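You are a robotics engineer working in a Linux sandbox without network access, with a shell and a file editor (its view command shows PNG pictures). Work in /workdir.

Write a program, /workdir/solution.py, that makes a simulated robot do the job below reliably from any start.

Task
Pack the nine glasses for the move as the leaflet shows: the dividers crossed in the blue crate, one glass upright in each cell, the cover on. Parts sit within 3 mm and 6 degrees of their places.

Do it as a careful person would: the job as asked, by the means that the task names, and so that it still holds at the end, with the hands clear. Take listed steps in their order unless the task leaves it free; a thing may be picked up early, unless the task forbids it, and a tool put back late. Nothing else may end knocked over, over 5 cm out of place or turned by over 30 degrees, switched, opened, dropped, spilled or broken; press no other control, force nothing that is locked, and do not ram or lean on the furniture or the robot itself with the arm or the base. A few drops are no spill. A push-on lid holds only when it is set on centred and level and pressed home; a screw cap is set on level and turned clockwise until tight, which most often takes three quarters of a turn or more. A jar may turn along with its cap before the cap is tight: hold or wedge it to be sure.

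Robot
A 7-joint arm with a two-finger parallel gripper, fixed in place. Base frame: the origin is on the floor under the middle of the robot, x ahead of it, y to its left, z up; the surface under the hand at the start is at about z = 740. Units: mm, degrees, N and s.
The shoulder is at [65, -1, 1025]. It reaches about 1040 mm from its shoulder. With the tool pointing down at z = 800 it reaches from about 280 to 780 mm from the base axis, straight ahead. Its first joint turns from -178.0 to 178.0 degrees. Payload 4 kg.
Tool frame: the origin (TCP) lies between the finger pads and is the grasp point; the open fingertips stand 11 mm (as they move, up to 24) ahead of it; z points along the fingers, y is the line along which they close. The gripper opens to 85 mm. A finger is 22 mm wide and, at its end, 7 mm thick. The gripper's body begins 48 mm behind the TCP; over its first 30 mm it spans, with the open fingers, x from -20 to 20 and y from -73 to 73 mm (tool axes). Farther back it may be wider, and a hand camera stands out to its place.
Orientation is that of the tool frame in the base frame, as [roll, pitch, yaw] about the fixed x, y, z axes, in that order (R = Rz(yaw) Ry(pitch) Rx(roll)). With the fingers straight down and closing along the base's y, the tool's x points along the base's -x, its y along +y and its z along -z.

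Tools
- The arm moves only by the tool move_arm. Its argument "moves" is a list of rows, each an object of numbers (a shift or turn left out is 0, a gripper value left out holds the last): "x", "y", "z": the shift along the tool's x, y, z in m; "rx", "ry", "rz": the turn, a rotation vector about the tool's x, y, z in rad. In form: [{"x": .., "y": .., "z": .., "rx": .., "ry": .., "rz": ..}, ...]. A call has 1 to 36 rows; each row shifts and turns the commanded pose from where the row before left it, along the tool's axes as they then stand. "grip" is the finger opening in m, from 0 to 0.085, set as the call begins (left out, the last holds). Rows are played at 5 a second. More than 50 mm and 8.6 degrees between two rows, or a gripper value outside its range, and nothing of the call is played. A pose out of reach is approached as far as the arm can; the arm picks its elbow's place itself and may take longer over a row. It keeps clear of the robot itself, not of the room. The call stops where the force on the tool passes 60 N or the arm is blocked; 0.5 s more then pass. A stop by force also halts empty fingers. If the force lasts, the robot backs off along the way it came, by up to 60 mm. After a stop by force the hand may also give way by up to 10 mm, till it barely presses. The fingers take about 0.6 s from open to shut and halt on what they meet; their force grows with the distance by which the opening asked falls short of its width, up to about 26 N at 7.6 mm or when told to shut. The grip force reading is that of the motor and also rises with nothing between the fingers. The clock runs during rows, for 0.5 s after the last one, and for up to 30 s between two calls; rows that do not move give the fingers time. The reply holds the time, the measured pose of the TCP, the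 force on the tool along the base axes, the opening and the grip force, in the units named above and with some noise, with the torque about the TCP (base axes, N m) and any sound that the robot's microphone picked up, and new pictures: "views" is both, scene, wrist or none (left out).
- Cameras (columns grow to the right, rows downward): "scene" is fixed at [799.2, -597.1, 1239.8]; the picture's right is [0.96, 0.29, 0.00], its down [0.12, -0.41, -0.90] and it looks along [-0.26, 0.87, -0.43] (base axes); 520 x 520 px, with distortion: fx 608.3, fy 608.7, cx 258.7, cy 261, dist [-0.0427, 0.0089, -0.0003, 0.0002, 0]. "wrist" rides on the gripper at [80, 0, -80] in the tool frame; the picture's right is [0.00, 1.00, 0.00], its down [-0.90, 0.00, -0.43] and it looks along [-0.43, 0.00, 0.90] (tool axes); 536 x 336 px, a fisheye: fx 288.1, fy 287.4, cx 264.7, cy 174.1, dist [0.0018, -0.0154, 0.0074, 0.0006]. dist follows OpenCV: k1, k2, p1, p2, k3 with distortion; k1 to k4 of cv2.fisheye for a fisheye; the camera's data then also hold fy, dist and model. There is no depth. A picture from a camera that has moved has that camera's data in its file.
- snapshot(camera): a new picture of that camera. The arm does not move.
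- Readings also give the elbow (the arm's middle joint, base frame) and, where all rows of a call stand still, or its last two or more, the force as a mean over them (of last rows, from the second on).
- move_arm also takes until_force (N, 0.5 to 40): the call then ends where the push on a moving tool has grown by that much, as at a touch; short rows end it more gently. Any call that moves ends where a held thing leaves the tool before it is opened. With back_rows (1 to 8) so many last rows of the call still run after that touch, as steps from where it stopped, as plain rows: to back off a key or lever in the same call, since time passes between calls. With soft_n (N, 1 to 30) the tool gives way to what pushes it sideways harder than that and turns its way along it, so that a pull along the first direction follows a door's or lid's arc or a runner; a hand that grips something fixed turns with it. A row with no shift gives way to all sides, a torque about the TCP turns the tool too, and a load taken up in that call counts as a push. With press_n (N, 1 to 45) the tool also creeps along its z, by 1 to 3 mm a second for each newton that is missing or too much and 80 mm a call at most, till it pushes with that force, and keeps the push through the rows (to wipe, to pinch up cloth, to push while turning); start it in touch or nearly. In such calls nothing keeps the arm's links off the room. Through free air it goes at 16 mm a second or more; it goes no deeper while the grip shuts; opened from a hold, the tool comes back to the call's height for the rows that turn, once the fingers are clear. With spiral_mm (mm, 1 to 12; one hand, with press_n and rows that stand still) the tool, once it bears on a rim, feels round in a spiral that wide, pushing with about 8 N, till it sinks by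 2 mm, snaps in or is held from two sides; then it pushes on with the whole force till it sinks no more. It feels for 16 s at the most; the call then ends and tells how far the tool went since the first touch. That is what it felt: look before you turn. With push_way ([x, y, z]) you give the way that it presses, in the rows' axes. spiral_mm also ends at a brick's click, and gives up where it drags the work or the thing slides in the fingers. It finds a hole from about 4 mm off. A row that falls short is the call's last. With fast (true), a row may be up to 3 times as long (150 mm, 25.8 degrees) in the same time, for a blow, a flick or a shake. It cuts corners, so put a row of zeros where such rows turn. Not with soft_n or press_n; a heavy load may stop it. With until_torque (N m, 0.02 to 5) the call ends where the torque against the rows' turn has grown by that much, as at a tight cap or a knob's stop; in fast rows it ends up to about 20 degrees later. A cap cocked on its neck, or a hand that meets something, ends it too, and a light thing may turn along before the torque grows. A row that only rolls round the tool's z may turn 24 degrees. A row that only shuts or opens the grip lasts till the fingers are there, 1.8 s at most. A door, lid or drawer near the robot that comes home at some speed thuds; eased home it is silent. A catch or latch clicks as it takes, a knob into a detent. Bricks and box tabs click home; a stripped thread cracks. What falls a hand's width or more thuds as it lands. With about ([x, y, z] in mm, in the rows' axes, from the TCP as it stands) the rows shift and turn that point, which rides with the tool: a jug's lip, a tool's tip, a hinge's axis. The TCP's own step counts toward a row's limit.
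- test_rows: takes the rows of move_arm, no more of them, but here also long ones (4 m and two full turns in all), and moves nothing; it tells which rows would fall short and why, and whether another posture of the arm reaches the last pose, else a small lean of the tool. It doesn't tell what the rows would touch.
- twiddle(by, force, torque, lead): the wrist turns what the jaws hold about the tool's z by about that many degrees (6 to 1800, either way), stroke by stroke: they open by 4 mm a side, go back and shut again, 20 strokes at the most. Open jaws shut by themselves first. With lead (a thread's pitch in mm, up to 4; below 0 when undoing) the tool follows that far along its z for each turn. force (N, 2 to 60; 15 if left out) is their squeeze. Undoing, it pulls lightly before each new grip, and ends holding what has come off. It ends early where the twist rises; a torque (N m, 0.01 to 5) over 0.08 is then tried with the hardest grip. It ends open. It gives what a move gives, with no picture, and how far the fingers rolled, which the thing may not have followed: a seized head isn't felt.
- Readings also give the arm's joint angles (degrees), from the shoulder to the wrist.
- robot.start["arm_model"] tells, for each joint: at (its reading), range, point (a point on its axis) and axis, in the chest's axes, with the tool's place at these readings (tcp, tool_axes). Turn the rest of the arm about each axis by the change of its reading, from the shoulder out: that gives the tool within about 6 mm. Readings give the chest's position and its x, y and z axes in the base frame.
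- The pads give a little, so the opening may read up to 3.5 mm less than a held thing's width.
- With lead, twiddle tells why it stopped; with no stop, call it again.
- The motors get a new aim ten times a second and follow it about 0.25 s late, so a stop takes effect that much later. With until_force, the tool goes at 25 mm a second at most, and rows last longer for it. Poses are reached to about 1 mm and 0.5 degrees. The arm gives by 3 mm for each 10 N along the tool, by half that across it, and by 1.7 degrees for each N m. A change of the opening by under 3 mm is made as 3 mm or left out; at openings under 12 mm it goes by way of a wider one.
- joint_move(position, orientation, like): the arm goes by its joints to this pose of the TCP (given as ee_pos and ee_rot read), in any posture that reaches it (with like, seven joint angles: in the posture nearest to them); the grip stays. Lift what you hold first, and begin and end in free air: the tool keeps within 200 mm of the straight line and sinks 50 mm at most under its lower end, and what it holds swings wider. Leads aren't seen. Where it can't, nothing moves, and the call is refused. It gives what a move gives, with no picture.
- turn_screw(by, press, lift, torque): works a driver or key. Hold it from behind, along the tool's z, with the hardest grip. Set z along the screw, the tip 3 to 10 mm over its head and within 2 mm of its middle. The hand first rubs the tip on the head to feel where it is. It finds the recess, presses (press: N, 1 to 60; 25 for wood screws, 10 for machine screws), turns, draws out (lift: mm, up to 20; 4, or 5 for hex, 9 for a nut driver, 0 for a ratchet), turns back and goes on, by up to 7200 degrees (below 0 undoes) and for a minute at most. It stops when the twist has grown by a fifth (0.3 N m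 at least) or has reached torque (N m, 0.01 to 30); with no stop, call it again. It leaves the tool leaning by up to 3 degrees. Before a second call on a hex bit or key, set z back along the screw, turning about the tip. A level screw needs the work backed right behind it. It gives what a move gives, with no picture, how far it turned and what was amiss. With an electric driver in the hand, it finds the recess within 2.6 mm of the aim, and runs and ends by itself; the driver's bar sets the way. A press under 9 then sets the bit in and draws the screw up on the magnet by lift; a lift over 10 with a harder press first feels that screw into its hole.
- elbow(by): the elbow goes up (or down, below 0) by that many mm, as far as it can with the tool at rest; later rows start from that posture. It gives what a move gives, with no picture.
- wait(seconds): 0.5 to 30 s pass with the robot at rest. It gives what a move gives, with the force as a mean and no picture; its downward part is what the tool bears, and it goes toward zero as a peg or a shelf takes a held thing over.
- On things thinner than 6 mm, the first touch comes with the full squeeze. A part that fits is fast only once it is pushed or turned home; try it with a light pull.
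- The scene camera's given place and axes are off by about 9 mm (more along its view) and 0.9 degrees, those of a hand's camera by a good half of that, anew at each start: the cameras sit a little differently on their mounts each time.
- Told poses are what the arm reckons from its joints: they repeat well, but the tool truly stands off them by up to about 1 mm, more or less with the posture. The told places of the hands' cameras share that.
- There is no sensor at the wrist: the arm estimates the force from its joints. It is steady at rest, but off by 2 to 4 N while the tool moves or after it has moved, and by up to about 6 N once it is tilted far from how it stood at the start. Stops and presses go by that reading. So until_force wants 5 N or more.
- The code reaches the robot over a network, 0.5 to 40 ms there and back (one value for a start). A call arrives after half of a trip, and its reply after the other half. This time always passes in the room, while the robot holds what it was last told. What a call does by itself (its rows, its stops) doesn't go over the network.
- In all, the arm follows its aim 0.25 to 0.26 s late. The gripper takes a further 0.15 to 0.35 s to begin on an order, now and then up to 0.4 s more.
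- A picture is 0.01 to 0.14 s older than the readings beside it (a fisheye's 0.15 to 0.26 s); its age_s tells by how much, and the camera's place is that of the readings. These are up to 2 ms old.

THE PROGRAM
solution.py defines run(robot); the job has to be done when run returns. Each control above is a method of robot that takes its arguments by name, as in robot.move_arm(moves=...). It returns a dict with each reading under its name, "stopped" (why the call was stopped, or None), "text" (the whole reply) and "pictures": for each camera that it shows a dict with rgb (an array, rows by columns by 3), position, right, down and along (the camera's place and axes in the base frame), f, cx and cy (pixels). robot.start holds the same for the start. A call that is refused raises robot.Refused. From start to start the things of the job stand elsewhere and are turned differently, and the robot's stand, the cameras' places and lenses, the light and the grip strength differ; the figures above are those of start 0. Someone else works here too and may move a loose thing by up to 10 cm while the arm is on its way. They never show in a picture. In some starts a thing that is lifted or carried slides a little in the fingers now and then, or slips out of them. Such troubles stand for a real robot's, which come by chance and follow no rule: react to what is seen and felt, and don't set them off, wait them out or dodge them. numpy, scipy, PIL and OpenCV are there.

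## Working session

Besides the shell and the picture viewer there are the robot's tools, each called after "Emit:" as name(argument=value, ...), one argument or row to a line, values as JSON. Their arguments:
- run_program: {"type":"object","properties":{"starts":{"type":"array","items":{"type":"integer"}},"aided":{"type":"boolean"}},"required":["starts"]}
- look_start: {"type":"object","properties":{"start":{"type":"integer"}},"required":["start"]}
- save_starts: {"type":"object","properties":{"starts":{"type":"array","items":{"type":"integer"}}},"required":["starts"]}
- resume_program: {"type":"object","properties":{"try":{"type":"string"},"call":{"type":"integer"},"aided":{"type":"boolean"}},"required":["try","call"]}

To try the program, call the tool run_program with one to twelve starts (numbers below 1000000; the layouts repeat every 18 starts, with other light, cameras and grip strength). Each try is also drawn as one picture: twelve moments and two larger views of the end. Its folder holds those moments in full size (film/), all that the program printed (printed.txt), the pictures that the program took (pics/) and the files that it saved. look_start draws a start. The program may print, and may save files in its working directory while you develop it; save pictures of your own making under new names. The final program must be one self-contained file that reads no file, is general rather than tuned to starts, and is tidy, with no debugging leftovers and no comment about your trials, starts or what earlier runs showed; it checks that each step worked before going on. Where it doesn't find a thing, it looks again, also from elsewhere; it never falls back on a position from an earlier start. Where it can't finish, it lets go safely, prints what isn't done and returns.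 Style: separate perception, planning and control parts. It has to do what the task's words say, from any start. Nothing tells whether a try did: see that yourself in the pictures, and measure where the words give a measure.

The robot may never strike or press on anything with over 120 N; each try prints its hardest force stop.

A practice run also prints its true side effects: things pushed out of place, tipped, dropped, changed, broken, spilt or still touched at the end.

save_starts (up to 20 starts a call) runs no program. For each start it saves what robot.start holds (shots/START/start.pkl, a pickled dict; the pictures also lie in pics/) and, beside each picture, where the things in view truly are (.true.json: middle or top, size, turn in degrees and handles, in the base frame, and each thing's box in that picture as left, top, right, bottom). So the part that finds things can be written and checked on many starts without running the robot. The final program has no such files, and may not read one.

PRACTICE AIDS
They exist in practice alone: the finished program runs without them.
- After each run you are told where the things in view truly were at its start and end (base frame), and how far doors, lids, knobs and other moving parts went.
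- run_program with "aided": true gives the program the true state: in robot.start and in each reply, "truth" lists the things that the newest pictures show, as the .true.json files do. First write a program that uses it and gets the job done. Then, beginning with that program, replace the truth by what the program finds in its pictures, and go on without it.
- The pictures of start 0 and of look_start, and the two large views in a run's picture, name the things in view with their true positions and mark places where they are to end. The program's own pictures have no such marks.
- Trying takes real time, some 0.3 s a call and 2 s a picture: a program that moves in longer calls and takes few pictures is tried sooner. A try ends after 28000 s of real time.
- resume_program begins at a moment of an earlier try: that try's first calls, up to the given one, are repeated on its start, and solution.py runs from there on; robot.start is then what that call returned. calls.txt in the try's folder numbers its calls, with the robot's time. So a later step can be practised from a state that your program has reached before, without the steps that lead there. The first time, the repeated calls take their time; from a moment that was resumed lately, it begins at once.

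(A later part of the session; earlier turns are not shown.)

```bash
cd /workdir; ls; ls dev dev/parts runs
```

```text
dev
pics
runs
shots
solution.py
start0
v
dev:
_all.py
aided1.py
base0.py
cal.pkl
cal1.py
cal2.py
cam0.py
chan.py
lib.py
mont.py
parts
t_cal.py
t_dims.py
t_div.py
x004.npy

dev/parts:
camera.py
consts.py
control.py
crate.py
geom.py
head.py
shapes.py

runs:
002_start1
003_start2
004_start2
005_start2
006_start11
006_start12
006_start3
006_start8
```

```bash
cd /workdir/dev/parts; for f in head consts geom shapes camera; do echo "#### $f"; cat $f.py; done
```

```text
#### head
import cv2
import numpy as np
from scipy import ndimage
from scipy.optimize import least_squares
from scipy.spatial.transform import Rotation

#### consts

# Sizes of the kit, in mm.
TABLE_GUESS = 740.0
BOARD_THICKNESS = 12.0
RIM_HEIGHT, RIM_HALF, BASE_HALF = 53.0, 91.0, 94.0
LEDGE_DEPTH, LEDGE_HALF = 20.0, 100.0
FLOOR_DEPTH = 48.0
CELL_PITCH = 59.0
DIVIDER_LENGTH, DIVIDER_HEIGHT, DIVIDER_THICKNESS, DIVIDER_CUT = 174.0, 50.0, 4.0, 4.0
GLASS_RADIUS, GLASS_FOOT, GLASS_HEIGHT = 24.8, 23.7, 78.0
COVER_HALF, COVER_HEIGHT = 97.0, 56.0
KNOB_RADIUS, KNOB_STEM, KNOB_HEIGHT, KNOB_HEAD = 19.0, 16.0, 28.0, 6.0


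#### geom
# --------------------------------------------------------------------------------------
# Geometry
# --------------------------------------------------------------------------------------

UP = np.array([0.0, 0.0, 1.0])


def wrap(angle, period=360.0):
    return (angle + period / 2) % period - period / 2


def angle_of(vector):
    return np.degrees(np.arctan2(vector[1], vector[0]))


def unit(vector):
    return vector / np.linalg.norm(vector, axis=-1, keepdims=True)


def direction(angle):
    return turn_z(angle)[:, 0]


def turn_z(angle):
    c, s = np.cos(np.radians(angle)), np.sin(np.radians(angle))
    return np.array([[c, -s, 0], [s, c, 0], [0, 0, 1.0]])


def turn_by(degrees):
    return Rotation.from_rotvec(np.radians(degrees)).as_matrix()


class Pose:
    """A rigid placement: axes R and origin p."""

    def __init__(self, R, p):
        self.R, self.p = np.array(R, float), np.array(p, float)

    def __matmul__(self, other):
        return Pose(self.R @ other.R, self.R @ other.p + self.p)

    def __call__(self, points):
        return np.asarray(points, float) @ self.R.T + self.p

    def inverse(self):
        return Pose(self.R.T, -self.R.T @ self.p)

    def shifted(self, shift):
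        return Pose(self.R, self.p + shift)

    def raised(self, rise):
        return self.shifted(rise * UP)

    def at_height(self, z):
        return self.raised(z - self.p[2])

    def nudged(self, change):
        """Shifted by change[:3] along, and turned by change[3:] about, its own axes."""
        return self @ Pose(turn_by(change[3:]), change[:3])

    @property
    def angle(self):
        return np.degrees(Rotation.from_matrix(self.R).magnitude())

    @property
    def yaw(self):
        return angle_of(self.R[:, 0])

    @property
    def heading(self):
        """For a tool pose: the side on which the hand's camera stands."""
        return angle_of(self.R[:, 1]) + 90.0


def level(point, yaw=0.0):
    return Pose(turn_z(yaw), point)


def tool_pose(point, heading, tilt=0.0):
    """The tool pointing down, its fingers leaning towards the heading by tilt."""
    return Pose(turn_z(heading) @ np.diag([1.0, -1.0, -1.0]) @ turn_by([0, tilt, 0]), point)
#### shapes
# --------------------------------------------------------------------------------------
# Shapes of the parts and of the hand
# --------------------------------------------------------------------------------------

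class Solid:
    """A convex body given as a stack of rings, whose outline can be looked for in pictures."""

    def __init__(self, rings, spacing, seams=True):
        rings = np.array(rings, float)
        self.corners = rings.reshape(-1, 3)
        self.middle = self.corners.mean(axis=0)
        after = np.roll(rings, -1, axis=1)
        sides = unit(np.cross(after[:-1] - rings[:-1], rings[1:] - rings[:-1]))
        sides *= np.sign(np.sum(sides * (rings[:-1] - self.middle), axis=-1, keepdims=True))
        cap = np.broadcast_to(unit(rings[-1].mean(axis=0) - rings[0].mean(axis=0)), sides[:1].shape)
        faces = np.concatenate([-cap, sides, cap])
        edges = [(rings, after, faces[:-1], faces[1:])]
        if seams:
            edges.append((rings[:-1], rings[1:], sides, np.roll(sides, 1, axis=1)))
        samples = []
        for group in edges:
            for a, b, left, right in zip(*(part.reshape(-1, 3) for part in group)):
                length = np.linalg.norm(b - a)
                count = max(1, int(round(length / spacing)))
                samples += [(a + (b - a) * (k + 0.5) / count, (b - a) / length, left, right) for k in range(count)]
        self.points, self.tangents, self.left, self.right = np.array(samples).transpose(1, 0, 2)

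    def outline(self, eye):
        """Points of the outline as seen from eye, with their tangents and outward directions."""
        sight = self.points - eye
        on = np.sum(sight * self.left, axis=1) * np.sum(sight * self.right, axis=1) < 0
        outward = unit(np.cross(self.tangents[on], sight[on]))
        outward *= np.sign(np.sum(outward * (self.points[on] - self.middle), axis=1, keepdims=True))
        return self.points[on], self.tangents[on], outward


def square(half, z):
    return [(half, half, z), (-half, half, z), (-half, -half, z), (half, -half, z)]


def circle(radius, z, count=48):
    angles = np.linspace(0, 2 * np.pi, count, endpoint=False)
    return np.column_stack([radius * np.cos(angles), radius * np.sin(angles), np.full(count, float(z))])


def divider_face(y):
    """The divider's face; its slots open towards +z, where the corners are cut off."""
    x, z, cut = DIVIDER_LENGTH / 2, DIVIDER_HEIGHT / 2, DIVIDER_CUT
    return [(x, y, -z), (x, y, z - cut), (x - cut, y, z), (cut - x, y, z), (-x, y, z - cut), (-x, y, -z)]


CRATE = Solid([square(BASE_HALF, -RIM_HEIGHT), square(LEDGE_HALF, -LEDGE_DEPTH - 3),
               square(LEDGE_HALF, -LEDGE_DEPTH), square(RIM_HALF, 0)], 4.0, seams=False)
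DIVIDER = Solid([divider_face(-DIVIDER_THICKNESS / 2), divider_face(DIVIDER_THICKNESS / 2)], 1.3)
GLASS = Solid([circle(GLASS_FOOT, -GLASS_HEIGHT / 2), circle(GLASS_RADIUS, 8 - GLASS_HEIGHT / 2),
               circle(GLASS_RADIUS, GLASS_HEIGHT / 2)], 2.5)
COVER = Solid([square(COVER_HALF, -COVER_HEIGHT), square(COVER_HALF, 0)], 4.0)
KNOB = Solid([circle(KNOB_STEM, 0), circle(KNOB_RADIUS, KNOB_HEIGHT - KNOB_HEAD), circle(KNOB_RADIUS, KNOB_HEIGHT)],
             2.5, seams=False)


def fingertip(opening):
    """How far the fingertips stand ahead of the tool's origin."""
    return np.sqrt(57.15 ** 2 - (opening / 2 - 5.1) ** 2) - 32.3


def hand_boxes(opening):
    """The hand as boxes (low corner, high corner) in the tool's frame; the fingers come first."""
    half, tip = opening / 2, fingertip(opening)
    right = np.array([[(-11, half, tip - 37), (11, half + 7, tip)],
                      [(-13.5, half, tip - 50), (13.5, half + 16, tip - 32)],
                      [(-19.5, half, tip - 62), (19.5, half + 24, tip - 41)],
                      [(-19.5, half / 2, -50), (19.5, half + 31, tip - 52)]])
    left = np.where([False, True, False], -right[:, ::-1], right)
    body = [[(-20, -half - 31, -80), (20, half + 31, -48)], [(-46, -46, -310), (46, 46, -80)],
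            [(-65, -20, -105), (-20, 20, -55)], [(40, -20, -110), (100, 20, -66)],
            [(40, -48, -165), (92, 48, -130)]]
    return np.concatenate([right, left, body])
#### camera
# --------------------------------------------------------------------------------------
# Perception: pictures and the fitting of outlines
# --------------------------------------------------------------------------------------

class View:
    """One picture, split into colour channels, with the camera and the hand as they stood."""

    def __init__(self, picture, tool, opening, mount):
        axes = np.column_stack([picture["right"], picture["down"], picture["along"]])
        self.told = Pose(Rotation.from_matrix(axes).as_matrix(), picture["position"])
        self.fisheye = picture["model"] == "fisheye"
        self.focal = np.array([picture["f"], picture["fy"]])
        self.centre = np.array([picture["cx"], picture["cy"]])
        self.dist = np.array(picture["dist"])
        self.tool, self.opening = tool, opening
        self.camera = self.told.nudged(mount) if self.fisheye else self.told
        red, green, blue = balanced(picture["rgb"]).transpose(2, 0, 1)
        self.light = (red + green + blue) / 3
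        self.green = green - (red + blue) / 2
        self.blue = blue - red
        self.brown = red - blue
        self.red = red - 2 * green + blue
        self.size = np.array(red.shape[::-1])

    def share(self, channel, blur=1.0):
        """A colour channel as a share of the brightness."""
        return cv2.GaussianBlur(getattr(self, channel), (0, 0), blur) / (cv2.GaussianBlur(self.light, (0, 0), blur) + 15)

    def project(self, points):
        q = (np.asarray(points) - self.camera.p) @ self.camera.R
        r = np.hypot(q[..., 0], q[..., 1]) + 1e-9
        return q[..., :2] * (self.bend(np.arctan2(r, q[..., 2])) / r)[..., None] * self.focal + self.centre

    def bend(self, angle):
        """Distance from the picture's centre, in focal lengths, of a ray at this angle to the axis."""
        k = self.dist
        if self.fisheye:
            s = np.minimum(angle, 1.4) ** 2
            return angle * (1 + s * (k[0] + s * (k[1] + s * (k[2] + s * k[3]))))
        r = np.tan(np.minimum(angle, 1.0))
        return r * (1 + r * r * (k[0] + r * r * k[1]))

    def rays(self, pixels):
        q = (np.asarray(pixels, float) - self.centre) / self.focal
        r = np.hypot(q[..., 0], q[..., 1]) + 1e-9
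        angles = np.linspace(0, 1.4 if self.fisheye else 0.9, 600)
        angle = np.interp(r, self.bend(angles), angles)
        local = np.concatenate([q * (np.sin(angle) / r)[..., None], np.cos(angle)[..., None]], axis=-1)
        return local @ self.camera.R.T

    def on_level(self, pixels, z):
        """Where the rays through these pixels meet the height z."""
        rays = self.rays(pixels)
        return self.camera.p + rays * ((z - self.camera.p[2]) / np.minimum(rays[..., 2:], -1e-3))

    def inside(self, pixels, margin=3):
        return np.all((pixels >= margin) & (pixels <= self.size - 1 - margin), axis=-1)

    def hidden(self, points, margin=1.0):
        """Which of these points the fingers hide."""
        to_tool = self.tool.inverse()
        eye = to_tool(self.camera.p)
        sight = to_tool(points) - eye
        sight = np.where(np.abs(sight) < 1e-6, 1e-6, sight)
        hit = np.zeros(sight.shape[:-1], bool)
        for low, high in hand_boxes(self.opening)[:9]:
            a, b = (low - margin - eye) / sight, (high + margin - eye) / sight
            near, far = np.minimum(a, b).max(axis=-1), np.maximum(a, b).min(axis=-1)
            hit |= (near < far) & (near > 0) & (near < 1)
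        return hit

    def sees(self, points):
        return self.inside(self.project(points)) & ~self.hidden(points)


def balanced(rgb):
    """The picture with its grey surfaces made neutral and its exposure evened out a little."""
    rgb = np.asarray(rgb, np.float32)
    pixels = cv2.blur(rgb, (3, 3))[::3, ::3].reshape(-1, 3)
    pixels = pixels[(pixels.min(axis=1) > 20) & (pixels.max(axis=1) < 245)]
    casts, cast = np.log(pixels / pixels[:, 1:2]), np.zeros(3, np.float32)
    for tolerance in (0.25, 0.15, 0.1, 0.1):
        grey = casts[np.abs(casts - cast).max(axis=1) < tolerance]
        if len(grey) > 200:
            cast = np.median(grey, axis=0)
    return rgb * np.exp(-cast)


def sample(image, pixels):
    return ndimage.map_coordinates(image, [pixels[..., 1], pixels[..., 0]], order=1, mode="nearest")


# For each channel: the least fall across a part's outline that counts as an edge, per pixel.
LEAST_FALL = {"blue": 4.0, "brown": 4.0, "green": 1.3, "light": 2.5}


class Edges:
    """The places in one view where the outline of a part was found near where it was expected."""

    def __init__(self, view, solid, channel, pose, reach):
        points, tangents, outward = solid.outline(pose.inverse()(view.camera.p))
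        seen = view.sees(pose(points))
        points, tangents, outward = points[seen], tangents[seen], outward[seen]
        pixels = view.project(pose(points))
        along = unit(view.project(pose(points + 0.1 * tangents)) - pixels)
        across = along[:, ::-1] * [1, -1]
        across *= np.sign(np.sum(across * (view.project(pose(points + 0.1 * outward)) - pixels), axis=1, keepdims=True))
        steps = np.arange(-reach - 3, reach + 3.01, 0.5)
        lines = pixels[:, None] + steps[:, None] * across[:, None]
        profile = sum(sample(getattr(view, channel), lines + side * along[:, None]) for side in (-1, 0, 1)) / 3
        fall = -2 * ndimage.gaussian_filter1d(profile, 1.8, axis=1, order=1, mode="nearest")
        if channel == "light":
            fall = np.abs(fall)
        peaks = (fall >= np.roll(fall, 1, axis=1)) & (fall > np.roll(fall, -1, axis=1)) & (np.abs(steps) <= reach)
        peaks &= (fall > LEAST_FALL[channel]) & view.inside(lines, 2)
        if channel in ("blue", "brown"):
            peaks &= np.roll(profile, 4, axis=1) > 2 * LEAST_FALL[channel]
            peaks &= np.roll(profile, -5, axis=1) < 0.5 * np.roll(profile, 4, axis=1)
        found = peaks.any(axis=1)
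        best = np.argmax(peaks * fall * np.exp(-0.5 * (steps / reach) ** 2), axis=1)[found]
        before, at, after = (fall[found][np.arange(len(best)), best + k] for k in (-1, 0, 1))
        offset = steps[best] + 0.25 * (before - after) / (before - 2 * at + after - 1e-9)
        self.view, self.expected = view, len(points)
        self.points, self.across = points[found], across[found]
        self.pixels = pixels[found] + offset[:, None] * self.across

    def misses(self, pose):
        return np.sum((self.view.project(pose(self.points)) - self.pixels) * self.across, axis=1)


class Fit:
    """Moves a part from a guess until its outline lies on the edges in the views.

    slack tells how far the guess may be off, along and about the part's own axes (mm, degrees; 0 fixes it).
    match is the share of the visible outline that ends on an edge.
    """

    def __init__(self, views, parts, guess, slack, reaches=(8, 4, 2)):
        slack = np.asarray(slack, float)
        free = np.eye(6)[slack > 0] * slack

        def errors(values):
            pose = guess.nudged(values @ free)
            misses = np.concatenate([edge.misses(pose) for edge in edges]) / scale
            return np.r_[np.sign(misses) * np.sqrt(np.log1p(misses ** 2)) * scale, values]

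        values, self.pose = np.zeros(len(free)), guess
        for reach in reaches:
            edges = [Edges(view, solid, channel, self.pose, reach) for view in views for solid, channel in parts]
            scale = max(0.5, reach / 4)
            values = least_squares(errors, values, max_nfev=12, x_scale="jac").x
            self.pose = guess.nudged(values @ free)
        self.edges = edges
        self.count = sum(int(np.sum(np.abs(edge.misses(self.pose)) < 1.2)) for edge in edges)
        self.match = self.count / max(sum(edge.expected for edge in edges), 20)
```

```bash
cd /workdir/dev; for f in parts/crate parts/control lib aided1; do echo "#### $f"; cat $f.py; done
```

```text
#### parts/crate
# --------------------------------------------------------------------------------------
# Perception: the crate, which also serves to calibrate the hand's camera
# --------------------------------------------------------------------------------------

def patches(mask, least):
    """The pixels of each connected patch of a mask, the largest first."""
    count, labels, stats, _ = cv2.connectedComponentsWithStats(mask.astype(np.uint8))
    order = [k for k in 1 + np.argsort(-stats[1:, cv2.CC_STAT_AREA]) if stats[k, cv2.CC_STAT_AREA] >= least]
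    return [np.argwhere(labels == k)[:, ::-1] for k in order]


def spot_crate(view, rim):
    """Roughly where the largest blue thing in a view stands."""
    blue = patches(view.share("blue") > 0.4, 400)
    return view.on_level(blue[0], rim - 20).mean(axis=0) + 20 * UP if blue else None


def find_crate(view, rim):
    """The middle of the crate's rim and its turn, in a view from above."""
    for pixels in patches(view.share("blue") > 0.3, 2000)[:2]:
        middle, sides, angle = cv2.minAreaRect(view.on_level(pixels, rim - 10)[:, :2].astype(np.float32))
        if 160 < min(sides) and max(sides) < 240:
            fit = Fit([view], [(CRATE, "blue")], level([*middle, rim], angle), (20, 20, 15, 0, 0, 10), (14, 8, 4, 2))
            if fit.match > 0.5:
                return fit.pose
    return None


def calibrate(views, crate):
    """The camera's true seat on the hand and the crate's pose, from views of it all round."""
    slack = np.array([6, 6, 6, 0.6, 0.6, 0.6, 30, 30, 5, 10, 0.4])

    def place(values):
        values = values * slack
        for view in views:
            view.camera = view.told.nudged(values[:6])
        return values[:6], crate @ level(values[6:9], values[9]), values[10]

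    def errors(values):
        _, pose, swell = place(values)
        misses = (np.concatenate([edge.misses(pose) for edge in edges]) + swell) / scale
        return np.r_[np.sign(misses) * np.sqrt(np.log1p(misses ** 2)) * scale, values]

    values = np.zeros(len(slack))
    for reach in (22, 12, 6, 3, 2):
        pose = place(values)[1]
        edges = [Edges(view, CRATE, "blue", pose, reach) for view in views]
        scale = max(0.5, reach / 4)
        values = least_squares(errors, values, max_nfev=15, x_scale="jac").x
    mount, pose, swell = place(values)
    matches = [np.sum(np.abs(edge.misses(pose) + swell) < 1.0) / max(edge.expected, 20) for edge in edges]
    return mount, pose, np.array(matches)
#### parts/control
# --------------------------------------------------------------------------------------
# Control: the arm
# --------------------------------------------------------------------------------------

class Arm:
    """Moves the tool to poses given in the base frame, and takes pictures."""

    def __init__(self, robot):
        self.robot = robot
        self.mount = np.zeros(6)
        self.joints = np.array(robot.start["joint angles"])
        self.axis = np.array(robot.start["arm_model"]["point"][0][:2])
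        self.note(robot.start)

    def note(self, reply):
        self.reply = reply
        self.pose = Pose(Rotation.from_euler("xyz", reply["ee_rot"], degrees=True).as_matrix(), reply["ee_pos"])
        self.opening = reply["opening"]
        self.force = np.array(reply["wrist_force"])
        self.stopped = reply["stopped"]

    def bearing(self, point):
        """Direction of a point as seen from the arm's first joint."""
        return angle_of(np.asarray(point)[:2] - self.axis)

    def wrist_turn(self, pose):
        """How far the hand is turned from pointing its camera away from the robot."""
        return wrap(pose.heading - self.bearing(pose.p))

    def rows(self, start, goal, step):
        """Rows from one pose to another; the hand turns the way that its last joint allows."""
        turn = (self.wrist_turn(goal) - self.wrist_turn(start)
                + wrap(self.bearing(goal.p) - self.bearing(start.p)))
        lean = Rotation.from_matrix(start.R.T @ turn_z(-turn) @ goal.R).as_rotvec()
        angle = np.hypot(turn, np.degrees(np.linalg.norm(lean)))
        count = max(1, int(np.ceil(max(np.linalg.norm(goal.p - start.p) / step, angle / 7.0))))
        weights = np.ones(count) if count < 3 else np.r_[0.5, np.ones(count - 1), 0.5]
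        rows, last = [], start
        for s in np.cumsum(weights) / weights.sum():
            pose = Pose(turn_z(s * turn) @ start.R @ Rotation.from_rotvec(s * lean).as_matrix(),
                        start.p + s * (goal.p - start.p))
            rows.append(self.row(last, pose))
            last = pose
        return rows

    @staticmethod
    def row(start, goal):
        change = start.inverse() @ goal
        values = np.r_[change.p / 1000, Rotation.from_matrix(change.R).as_rotvec()]
        return dict(zip(("x", "y", "z", "rx", "ry", "rz"), map(float, values)))

    def move(self, *goals, step=40.0, rest=0, grip=None, **options):
        """Goes through the poses in straight lines; False if the move was stopped."""
        rows, last = [], self.pose
        for goal in goals:
            rows += self.rows(last, goal, step)
            last = goal
        rows += [{"x": 0.0}] * rest
        if grip is not None:
            options["grip"] = float(grip) / 1000
        for first in range(0, len(rows), 36):
            self.note(self.robot.move_arm(moves=rows[first:first + 36], **options))
            if self.stopped:
                return False
        return True

    def settle(self, goal, tolerance=0.25):
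        """Trims away what the tool is still off a pose."""
        for _ in range(3):
            error = self.pose.inverse() @ goal
            if np.linalg.norm(error.p) < tolerance and error.angle < tolerance / 2:
                break
            if not self.move(goal, step=20.0, rest=2):
                return False
        return True

    def travel(self, goal, height, **options):
        """Goes to a pose by way of a safe height."""
        way = []
        if self.pose.p[2] < height - 5:
            way.append(self.pose.at_height(height))
        if goal.p[2] < height - 5:
            way.append(goal.at_height(height))
        return self.move(*way, goal, **options)

    def grip(self, opening):
        self.move(grip=opening, rest=1)
        self.move(rest=2)
        return self.opening

    def view(self, camera="wrist"):
        return View(self.robot.snapshot(camera=camera)["pictures"][camera], self)
#### lib
import sys,pickle,glob,os
sys.path.insert(0,'/workdir/dev')
from mont import mont
ORDER=[p for p in 'head consts geom shapes camera crate dividers glasses cover plan control job'.split() if os.path.exists(f'/workdir/dev/parts/{p}.py')]
SRC='\n\n'.join(open(f'/workdir/dev/parts/{p}.py').read().strip('\n')+'\n' for p in ORDER)
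exec(compile(SRC,'/workdir/dev/_all.py','exec')); open('/workdir/dev/_all.py','w').write(SRC)
np.set_printoptions(precision=2,suppress=True,linewidth=170)
def load(run): return pickle.load(open(f'/workdir/runs/{run}/log.pkl','rb'))
def mk(l,mount=np.zeros(6)):
    v=View(l['pic'],Pose(l['R'],l['p']),l['opening'],mount); v.rgb=l['pic']['rgb']; v.l=l; return v
def draw(v,items=(),fit=None,S=2,crop=None):
    im=cv2.resize(np.ascontiguousarray(v.rgb[...,::-1]),None,fx=S,fy=S,interpolation=cv2.INTER_CUBIC)
    P=lambda q:(int(round((q[0]+.5)*S-.5)),int(round((q[1]+.5)*S-.5)))
    for solid,pose in items:
        pts=pose(solid.outline(pose.inverse()(v.camera.p))[0])
        for q,h in zip(v.project(pts),v.hidden(pts)):
            if np.abs(q).max()<2000: cv2.circle(im,P(q),1 if S>1 else 0,(255,0,255) if h else (0,255,255),-1)
    if fit is not None:
        for e in fit:
            if e.view is v:
                for q in e.pixels: cv2.circle(im,P(q),1 if S>1 else 0,(0,0,255),-1)
    if crop: im=im[crop[1]*S:crop[3]*S,crop[0]*S:crop[2]*S]
    return im
RUNS=['005_start2','006_start3','006_start8','006_start11','006_start12']
#### aided1

import pickle
np.set_printoptions(suppress=True)
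LOG = []
def truth(rep, name): return [t for t in rep['truth'] if name in t['name']]
OUT=[]
def print(*a): OUT.append(' '.join(map(str,a)))
def run(robot):
    try: run_(robot)
    finally: pickle.dump(LOG, open('log.pkl', 'wb')); open('out.txt','w').write('\n'.join(OUT))
def run_(robot):
    a = Arm(robot)
    def snap(tag, cam='wrist'):
        rep = robot.snapshot(camera=cam)
        LOG.append(dict(tag=tag, pic=rep['pictures'][cam], truth=rep['truth'], R=a.pose.R, p=a.pose.p, opening=a.opening))
        return rep
    def say(tag):
        if tag=='LOST':
            print(a.reply['text']); robot.wait(seconds=2); print([(t['name'],t['centre'],t['yaw'],t['tilt']) for t in snap('lost_scene','scene')['truth']])
        print(f"{tag}: t={a.reply['time_s']} p={np.round(a.pose.p,1)} F={a.force} op={a.opening} stop={a.stopped}", a.reply.get('sound', ''))
    def inhand(tag, name):
        rep = snap(tag); ts = truth(rep, name)
        if not ts: print('  none visible'); return None
        t = min(ts, key=lambda t: np.linalg.norm(t['centre'] - a.pose([0,0,25])))
        print('  ', tag, 'in tool', np.round(a.pose.inverse()(t['centre']), 1), 'yaw', t['yaw'], 'tilt', t['tilt'], 'op', a.opening, 'F', a.force)
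        return t
    def lookpose(target, dist, h, tilt):
        T = tool_pose([0,0,0], h, tilt)
        return T.shifted(np.array(target) - T.R @ (np.array([80,0,-78.]) + dist * np.array([-.43,0,.903])))
    def look(tag, target, dist, h, tilt):
        a.travel(lookpose(target, dist, h, tilt), 900, rest=3); return snap(tag)
    D = np.array(truth(robot.start, 'divider')[0]['centre']); u, v = direction(-45), direction(45)
    C = D - 143 * u; C[2] = 805
    az = a.bearing(C)
    r = look('crate', C, 330, az, 25)
    C[:2] = truth(r, 'glass crate')[0]['centre'][:2]
    for k, (dh, dist, tilt, off) in enumerate([(120,200,25,0),(60,200,0,0),(0,260,25,90),(0,260,25,-90),(-60,200,0,0),(-120,200,25,0)]):
        look('crate', C + off * direction(az + dh + 90), dist, az + dh, tilt)
    views = [View(l['pic'], a) for l in LOG]
    t = np.linspace(-80, 80, 41)
    rim = np.concatenate([np.column_stack([t, 0*t + 89.6, 0*t]) @ turn_z(90*k).T for k in range(4)])
    x = np.r_[C, -45, np.zeros(6)]
    def px(vw, x):
        vw.camera = vw.told.nudged(x[4:]); return vw.project(level(x[:3], x[3])(rim))
    for reach in (16, 8, 3, 2):
        obs = []
        for vw in views:
            uv = px(vw, x); T = np.gradient(uv.reshape(4,-1,2), axis=1).reshape(-1,2); n = unit(np.column_stack([T[:,1], -T[:,0]]))
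            s = np.arange(-reach-4, reach+4.01, .25)
            pr = ndimage.gaussian_filter1d(sample(vw.rgb[...,1:].mean(-1), uv[:,None] + s[None,:,None]*n[:,None]), 2, axis=1); w = 12
            rr = np.minimum(pr[:,w:-w]-pr[:,:-2*w], pr[:,w:-w]-pr[:,2*w:]); q = uv + s[w:-w][rr.argmax(1)][:,None]*n
            ok = (rr.max(1) > 8) & (sample(vw.rgb[...,2], q) > 1.2*sample(vw.rgb[...,0], q)) & (q[:,1] > 2) & (q[:,1] < 332)
            obs.append((q, n, ok))
        f = least_squares(lambda x: np.concatenate([((px(vw,x)-q)*n).sum(1)[ok] for vw,(q,n,ok) in zip(views,obs)]), x, loss='soft_l1', f_scale=.5); x = f.x
    print('cal', np.round(x, 2), C, len(f.fun), np.median(abs(f.fun)))
    C = x[:3].copy(); C[2] = 0
    for du in (130, 250): look('rack', C + du*u + 802*UP, 300, 45, 25)
    for du, dv in ((-100,-60),(-260,-80),(-260,90),(-440,90),(-440,-80)): look('survey', C + du*u + dv*v + 780*UP, 330, 90, 15)
    for k in range(4):
        P = C + (143 + 31*k)*u + 794*UP
        a.travel(tool_pose(P + 90*UP, 45), 900, rest=3); snap('div_over')
        a.grip(22); a.settle(tool_pose(P + 45*UP, 45))
        a.move(tool_pose(P, 45), step=10, until_force=8); say('div down')
        a.grip(0); inhand('div_gripped', 'divider')
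        if not a.move(tool_pose(P + 100*UP, 45), step=20, rest=2): say('LOST'); inhand('lost','divider'); continue
        print('live?', [t['centre'] for t in truth(a.reply,'divider')])
        s = 29.5 if k % 2 == 0 else -29.5
        G = tool_pose(C + s*(v if k < 2 else u) + 797*UP, -45 if k < 2 else 45)
        
        if not a.move(G.raised(90), G.raised(60), rest=2): say('LOST'); inhand('lost','divider'); continue
        a.settle(G.raised(60)); say('div hover'); inhand('div_hover', 'divider')
        a.move(G.raised(-4), step=4, until_force=8); say('div in')
        a.grip(20); a.move(G.raised(100), rest=3); inhand('div_done', 'divider')
    cells = [C + i*59*u + j*59*v for j in (1,0,-1) for i in (-1,0,1)]
    stage = C - 260*u
    def glasses():
        ts = truth(snap('scene', 'scene'), 'juice')
        return [t for t in ts if np.abs(turn_z(45) @ (np.array(t['centre']) - C))[:2].max() > 90]
    for it in range(20):
        if not cells: break
        gs = glasses()
        if not gs: break
        g = min(gs, key=lambda t: (t['tilt'] > 20) * 1000 + np.linalg.norm((t['centre'] - C)[:2]))
        P = np.array(g['centre']); print('glass', P, g['yaw'], g['tilt'])
        if g['tilt'] < 20:
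            others = [np.array(t['centre']) for t in gs if t is not g]
            hs = a.bearing(P) + np.arange(-60, 61, 10)
            h = max(hs, key=lambda h: min([60] + [np.linalg.norm((P + s*40*direction(h+90) - o)[:2]) for o in others for s in (-1,1)]) - abs(h - a.bearing(P))*.01)
            a.travel(tool_pose(P + 100*UP, h), 900, rest=3, grip=72)
            t = inhand('glass_over', 'juice'); P = np.array(t['centre'])
            G = tool_pose(P + 37*UP, h)
            a.move(G.raised(30)); a.move(G, step=8, until_force=8); say('down')
            a.grip(0); inhand('glass_gripped', 'juice')
            if not a.move(G.at_height(930), step=25, rest=2): say('LOST'); inhand('lost', 'juice'); continue
            G = tool_pose(cells[0] + 831*UP, 0)
            if not a.move(G.at_height(930), rest=2): say('LOST'); inhand('lost', 'juice'); continue
            a.settle(G.at_height(930)); t = inhand('glass_hover', 'juice')
            a.move(G.raised(60)); a.move(G.raised(-4), step=5, until_force=8); say('in')
            a.grip(62); a.move(G.raised(80), rest=3); inhand('glass_done', 'juice'); cells.pop(0)
        else:
            ax = 135 + wrap(g['yaw'] + 90 - 135, 180)
            if np.linalg.norm((P - stage)[:2]) > 80:
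                look('lying', P, 220, ax, 25); look('lying', P, 200, ax - 180, -10)
                h = ax - 180
                a.travel(tool_pose(P + 90*UP, h), 900, rest=3, grip=64); t = inhand('lying_over', 'juice'); P = np.array(t['centre'])
                G = tool_pose(P + 10*UP, h)
                a.move(G.raised(45)); a.move(G, step=5, until_force=10); say('lying down')
                a.grip(0); inhand('lying_gripped', 'juice')
                if not a.move(G.at_height(900), step=25, rest=2): say('LOST'); continue
                G = tool_pose(stage + 787*UP, 135)
                if not a.move(G.at_height(900), G.raised(20), rest=2): say('LOST'); continue
                inhand('lying_hover', 'juice')
                a.move(G.raised(-5), step=3, until_force=6); say('laid')
                a.grip(70); a.move(G.raised(100), rest=3); inhand('lying_done', 'juice')
            else:
                G = tool_pose(P - 8*direction(ax) + 4*UP, ax, 48)
                a.travel(G.nudged(np.array([0,0,-90.,0,0,0])), 900, rest=3, grip=72); say('tilt over'); print(a.reply['joint angles']); inhand('tilt_over', 'juice')
                a.move(G.nudged(np.array([0,0,-40.,0,0,0]))); a.move(G, step=6, until_force=10); say('tilt down')
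                a.grip(0); inhand('tilt_gripped', 'juice')
                if not a.move(G.raised(60), step=20): say('LOST'); continue
                G = tool_pose(stage + (752+47)*UP, ax, -42)
                if not a.move(G.raised(40), G.raised(15), rest=2): say('LOST'); continue
                print(a.reply['joint angles']); inhand('tilt_hover', 'juice')
                a.move(G.raised(-5), step=3, until_force=6); say('stood')
                a.grip(72); a.move(a.pose.nudged(np.array([0,0,-90.,0,0,0])), rest=3); inhand('tilt_done', 'juice')
    t = truth(snap('scene', 'scene'), 'cover')[0]; P = np.array(t['centre']); az = a.bearing(P)
    a.move(grip=85, rest=1)
    look('cover', P + 16*UP, 300, az + 150, -15); look('cover', P + 16*UP, 260, az + 150, -25)
    r = np.linalg.norm(P[:2] - a.axis); tilt = max(0, (r - 690) / 5.)
    for k in range(2):
        G = tool_pose(P + 42*UP, az, tilt)
        a.travel(G.nudged(np.array([0,0,-100. + 50*k,0,0,0])), 880, rest=3, grip=70); say('cover over'); t = inhand('cover_over', 'cover'); P = np.array(t['centre'])
    G = tool_pose(P + 42*UP, az, tilt)
    a.move(G, step=6, until_force=10); say('cover down'); a.grip(0); inhand('cover_gripped', 'cover')
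    say('cover up' if a.move(G.raised(100), step=20, rest=2) else 'LOST'); inhand('cover_lifted', 'cover')
    h = a.bearing(C) + wrap(az - 45 - t['yaw'] - a.bearing(C), 90)
    G = tool_pose(C + (784+84)*UP, h, tilt)
    say('cover there' if a.move(G.raised(70), rest=2) else 'LOST'); a.settle(G.raised(70)); inhand('cover_hover', 'cover'); snap('cover_scene', 'scene')
    a.move(G.raised(-5), step=5, until_force=8); say('cover on'); a.grip(70)
    a.move(a.pose.nudged(np.array([0,0,-100.,0,0,0])), rest=3); inhand('cover_done', 'cover')
```

View /workdir/start0/pics/000_scene.png

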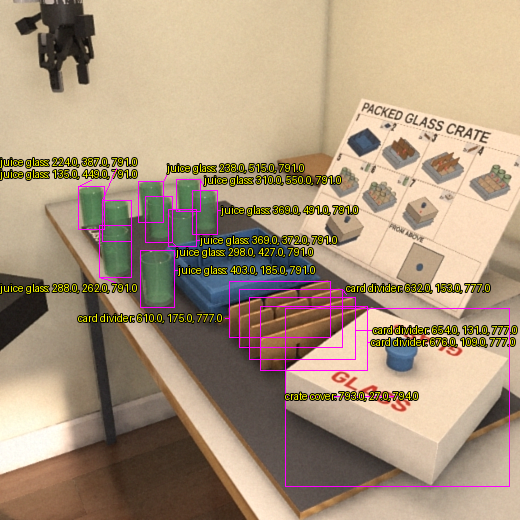

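```bash
cd /workdir/dev; cat t_cal.py t_div.py t_dims.py mont.py; ls ../runs/005_start2 ../shots/0; cat ../runs/005_start2/out.txt | head -150
```

```text
from lib import *
import time
cal={}
for r in RUNS:
    L=load(r); vs=[mk(l) for l in L if l['tag'] in ('crate','rack')]
    t=time.time(); c=find_crate(vs[0],805); m,p,q=calibrate(vs,c)
    print(r,m,p.p,round(wrap(p.yaw+45,90),2),q,round(time.time()-t,1))
    p=level(p.p,-45+wrap(p.yaw+45,90)); cal[r]=(m,p.R,p.p)
pickle.dump(cal,open('/workdir/dev/cal.pkl','wb'))
from lib import *
cal=pickle.load(open('cal.pkl','rb')); ims=[]
for r in RUNS:
    L=load(r); m,R,p=cal[r]; C=Pose(R,p); print(r)
    for tag in ('div_gripped','div_hover'):
      for k,l in enumerate([l for l in L if l['tag']==tag]):
        if k>=2 and r in RUNS[1:3]: continue
        v=mk(l,m); g=v.tool@Pose(np.diag([1.,-1,-1]) if k<2 else np.eye(3),[0,0,17])
        f=Fit([v],[(DIVIDER,'brown')],g,(3,1,3,0,3,1),(8,4,2)); h=v.tool.inverse()@f.pose
        s=f'  {tag} {k} p {h.p} tilt {np.degrees(np.arcsin(h.R[2,0])):.2f} yaw {h.yaw:.2f} match {f.match:.2f}'
        if tag=='div_hover':
            c=Fit([v],[(CRATE,'blue')],C,(2,2,0,0,0,1),(4,2)); s+=f' crate {(C.inverse()@c.pose).p[:2]} {c.pose.yaw-C.yaw:.2f} {c.match:.2f} div in crate {c.pose.inverse()(f.pose.p)}'
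            if k==0: ims.append(draw(v,[],None,6,(225,0,305,70)))
        print(s)
mont(ims,3,1)
from lib import *
import lib
cal=pickle.load(open('cal.pkl','rb'))
for FREE in (0,):
  D=[]
  for r in RUNS:
    L=load(r); m,R,p=cal[r]; ls=[l for l in L if l['tag'] in('crate','rack')]+[[l for l in L if l['tag']==t][0] for t in ("survey","div_over")]+[l for l in L if l["tag"]=="div_hover"][:1]
    vs=[mk(l,m) for l in ls]
    for v in vs: v.f0=v.focal.copy(); v.c0=v.centre.copy()
    D.append((vs,Pose(R,p),m))
  def mod(P,d):
    P=P.copy(); z=P[:,2].copy(); a=np.abs(P[:,:2]); side=(a>=a.max(1,keepdims=True)-1e-6)
    dw=np.where(z>-1,d[0],np.where(z>-30,d[1],d[4])); P[:,:2]+=side*np.sign(P[:,:2])*dw[:,None]
    P[:,2]+=np.where(z>-1,0,np.where(z>-21,d[2],np.where(z>-30,d[3],0))); return P
  E=[[Edges(v,CRATE,'blue',p,3) for v in vs] for vs,p,m in D]
  def res(x,sep=False):
    o=[]
    for k,(vs,p,m) in enumerate(D):
        y=x[5+14*k:19+14*k]; pose=p@level(y[6:9],y[9])
        for e in E[k]:
            v=e.view; v.camera=v.told.nudged(m+y[:6]); v.focal=v.f0*(1+FREE*y[11]/100); v.centre=v.c0+FREE*y[12:14]
            o.append(((v.project(pose(mod(e.points,x)))-e.pixels)*e.across).sum(1))
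    return o if sep else np.r_[np.concatenate(o),x*.03]
  f=least_squares(res,np.zeros(5+14*5),loss='cauchy',f_scale=.4,max_nfev=15)
  print('dims',f.x[:5],f.cost,np.median(abs(f.fun)))
  for k,(vs,p,m) in enumerate(D):
    y=f.x[5+14*k:19+14*k]; print(RUNS[k],m+y[:6],p(y[6:9]),round(p.yaw+y[9],2),y[10:])
import cv2,sys,numpy as np
def mont(ims,cols,scale=1,out='v/m.png'):
    ims=[cv2.resize(i,None,fx=scale,fy=scale,interpolation=cv2.INTER_CUBIC if scale>1 else cv2.INTER_AREA) for i in ims]
    h=max(i.shape[0] for i in ims); w=max(i.shape[1] for i in ims)
    rows=(len(ims)+cols-1)//cols
    M=np.zeros((rows*h,cols*w,3),np.uint8)
    for k,i in enumerate(ims):
        M[k//cols*h:k//cols*h+i.shape[0],k%cols*w:k%cols*w+i.shape[1]]=i
    cv2.imwrite('/workdir/'+out,M)
if __name__=='__main__':
    mont([cv2.imread(f) for f in sys.argv[3:]],int(sys.argv[1]),float(sys.argv[2]))
../runs/005_start2:
calls.txt
film
film.png
log.pkl
pics
printed.txt
solution.py

../shots/0:
pics
start.pklcat: ../runs/005_start2/out.txt: No such file or directory
```

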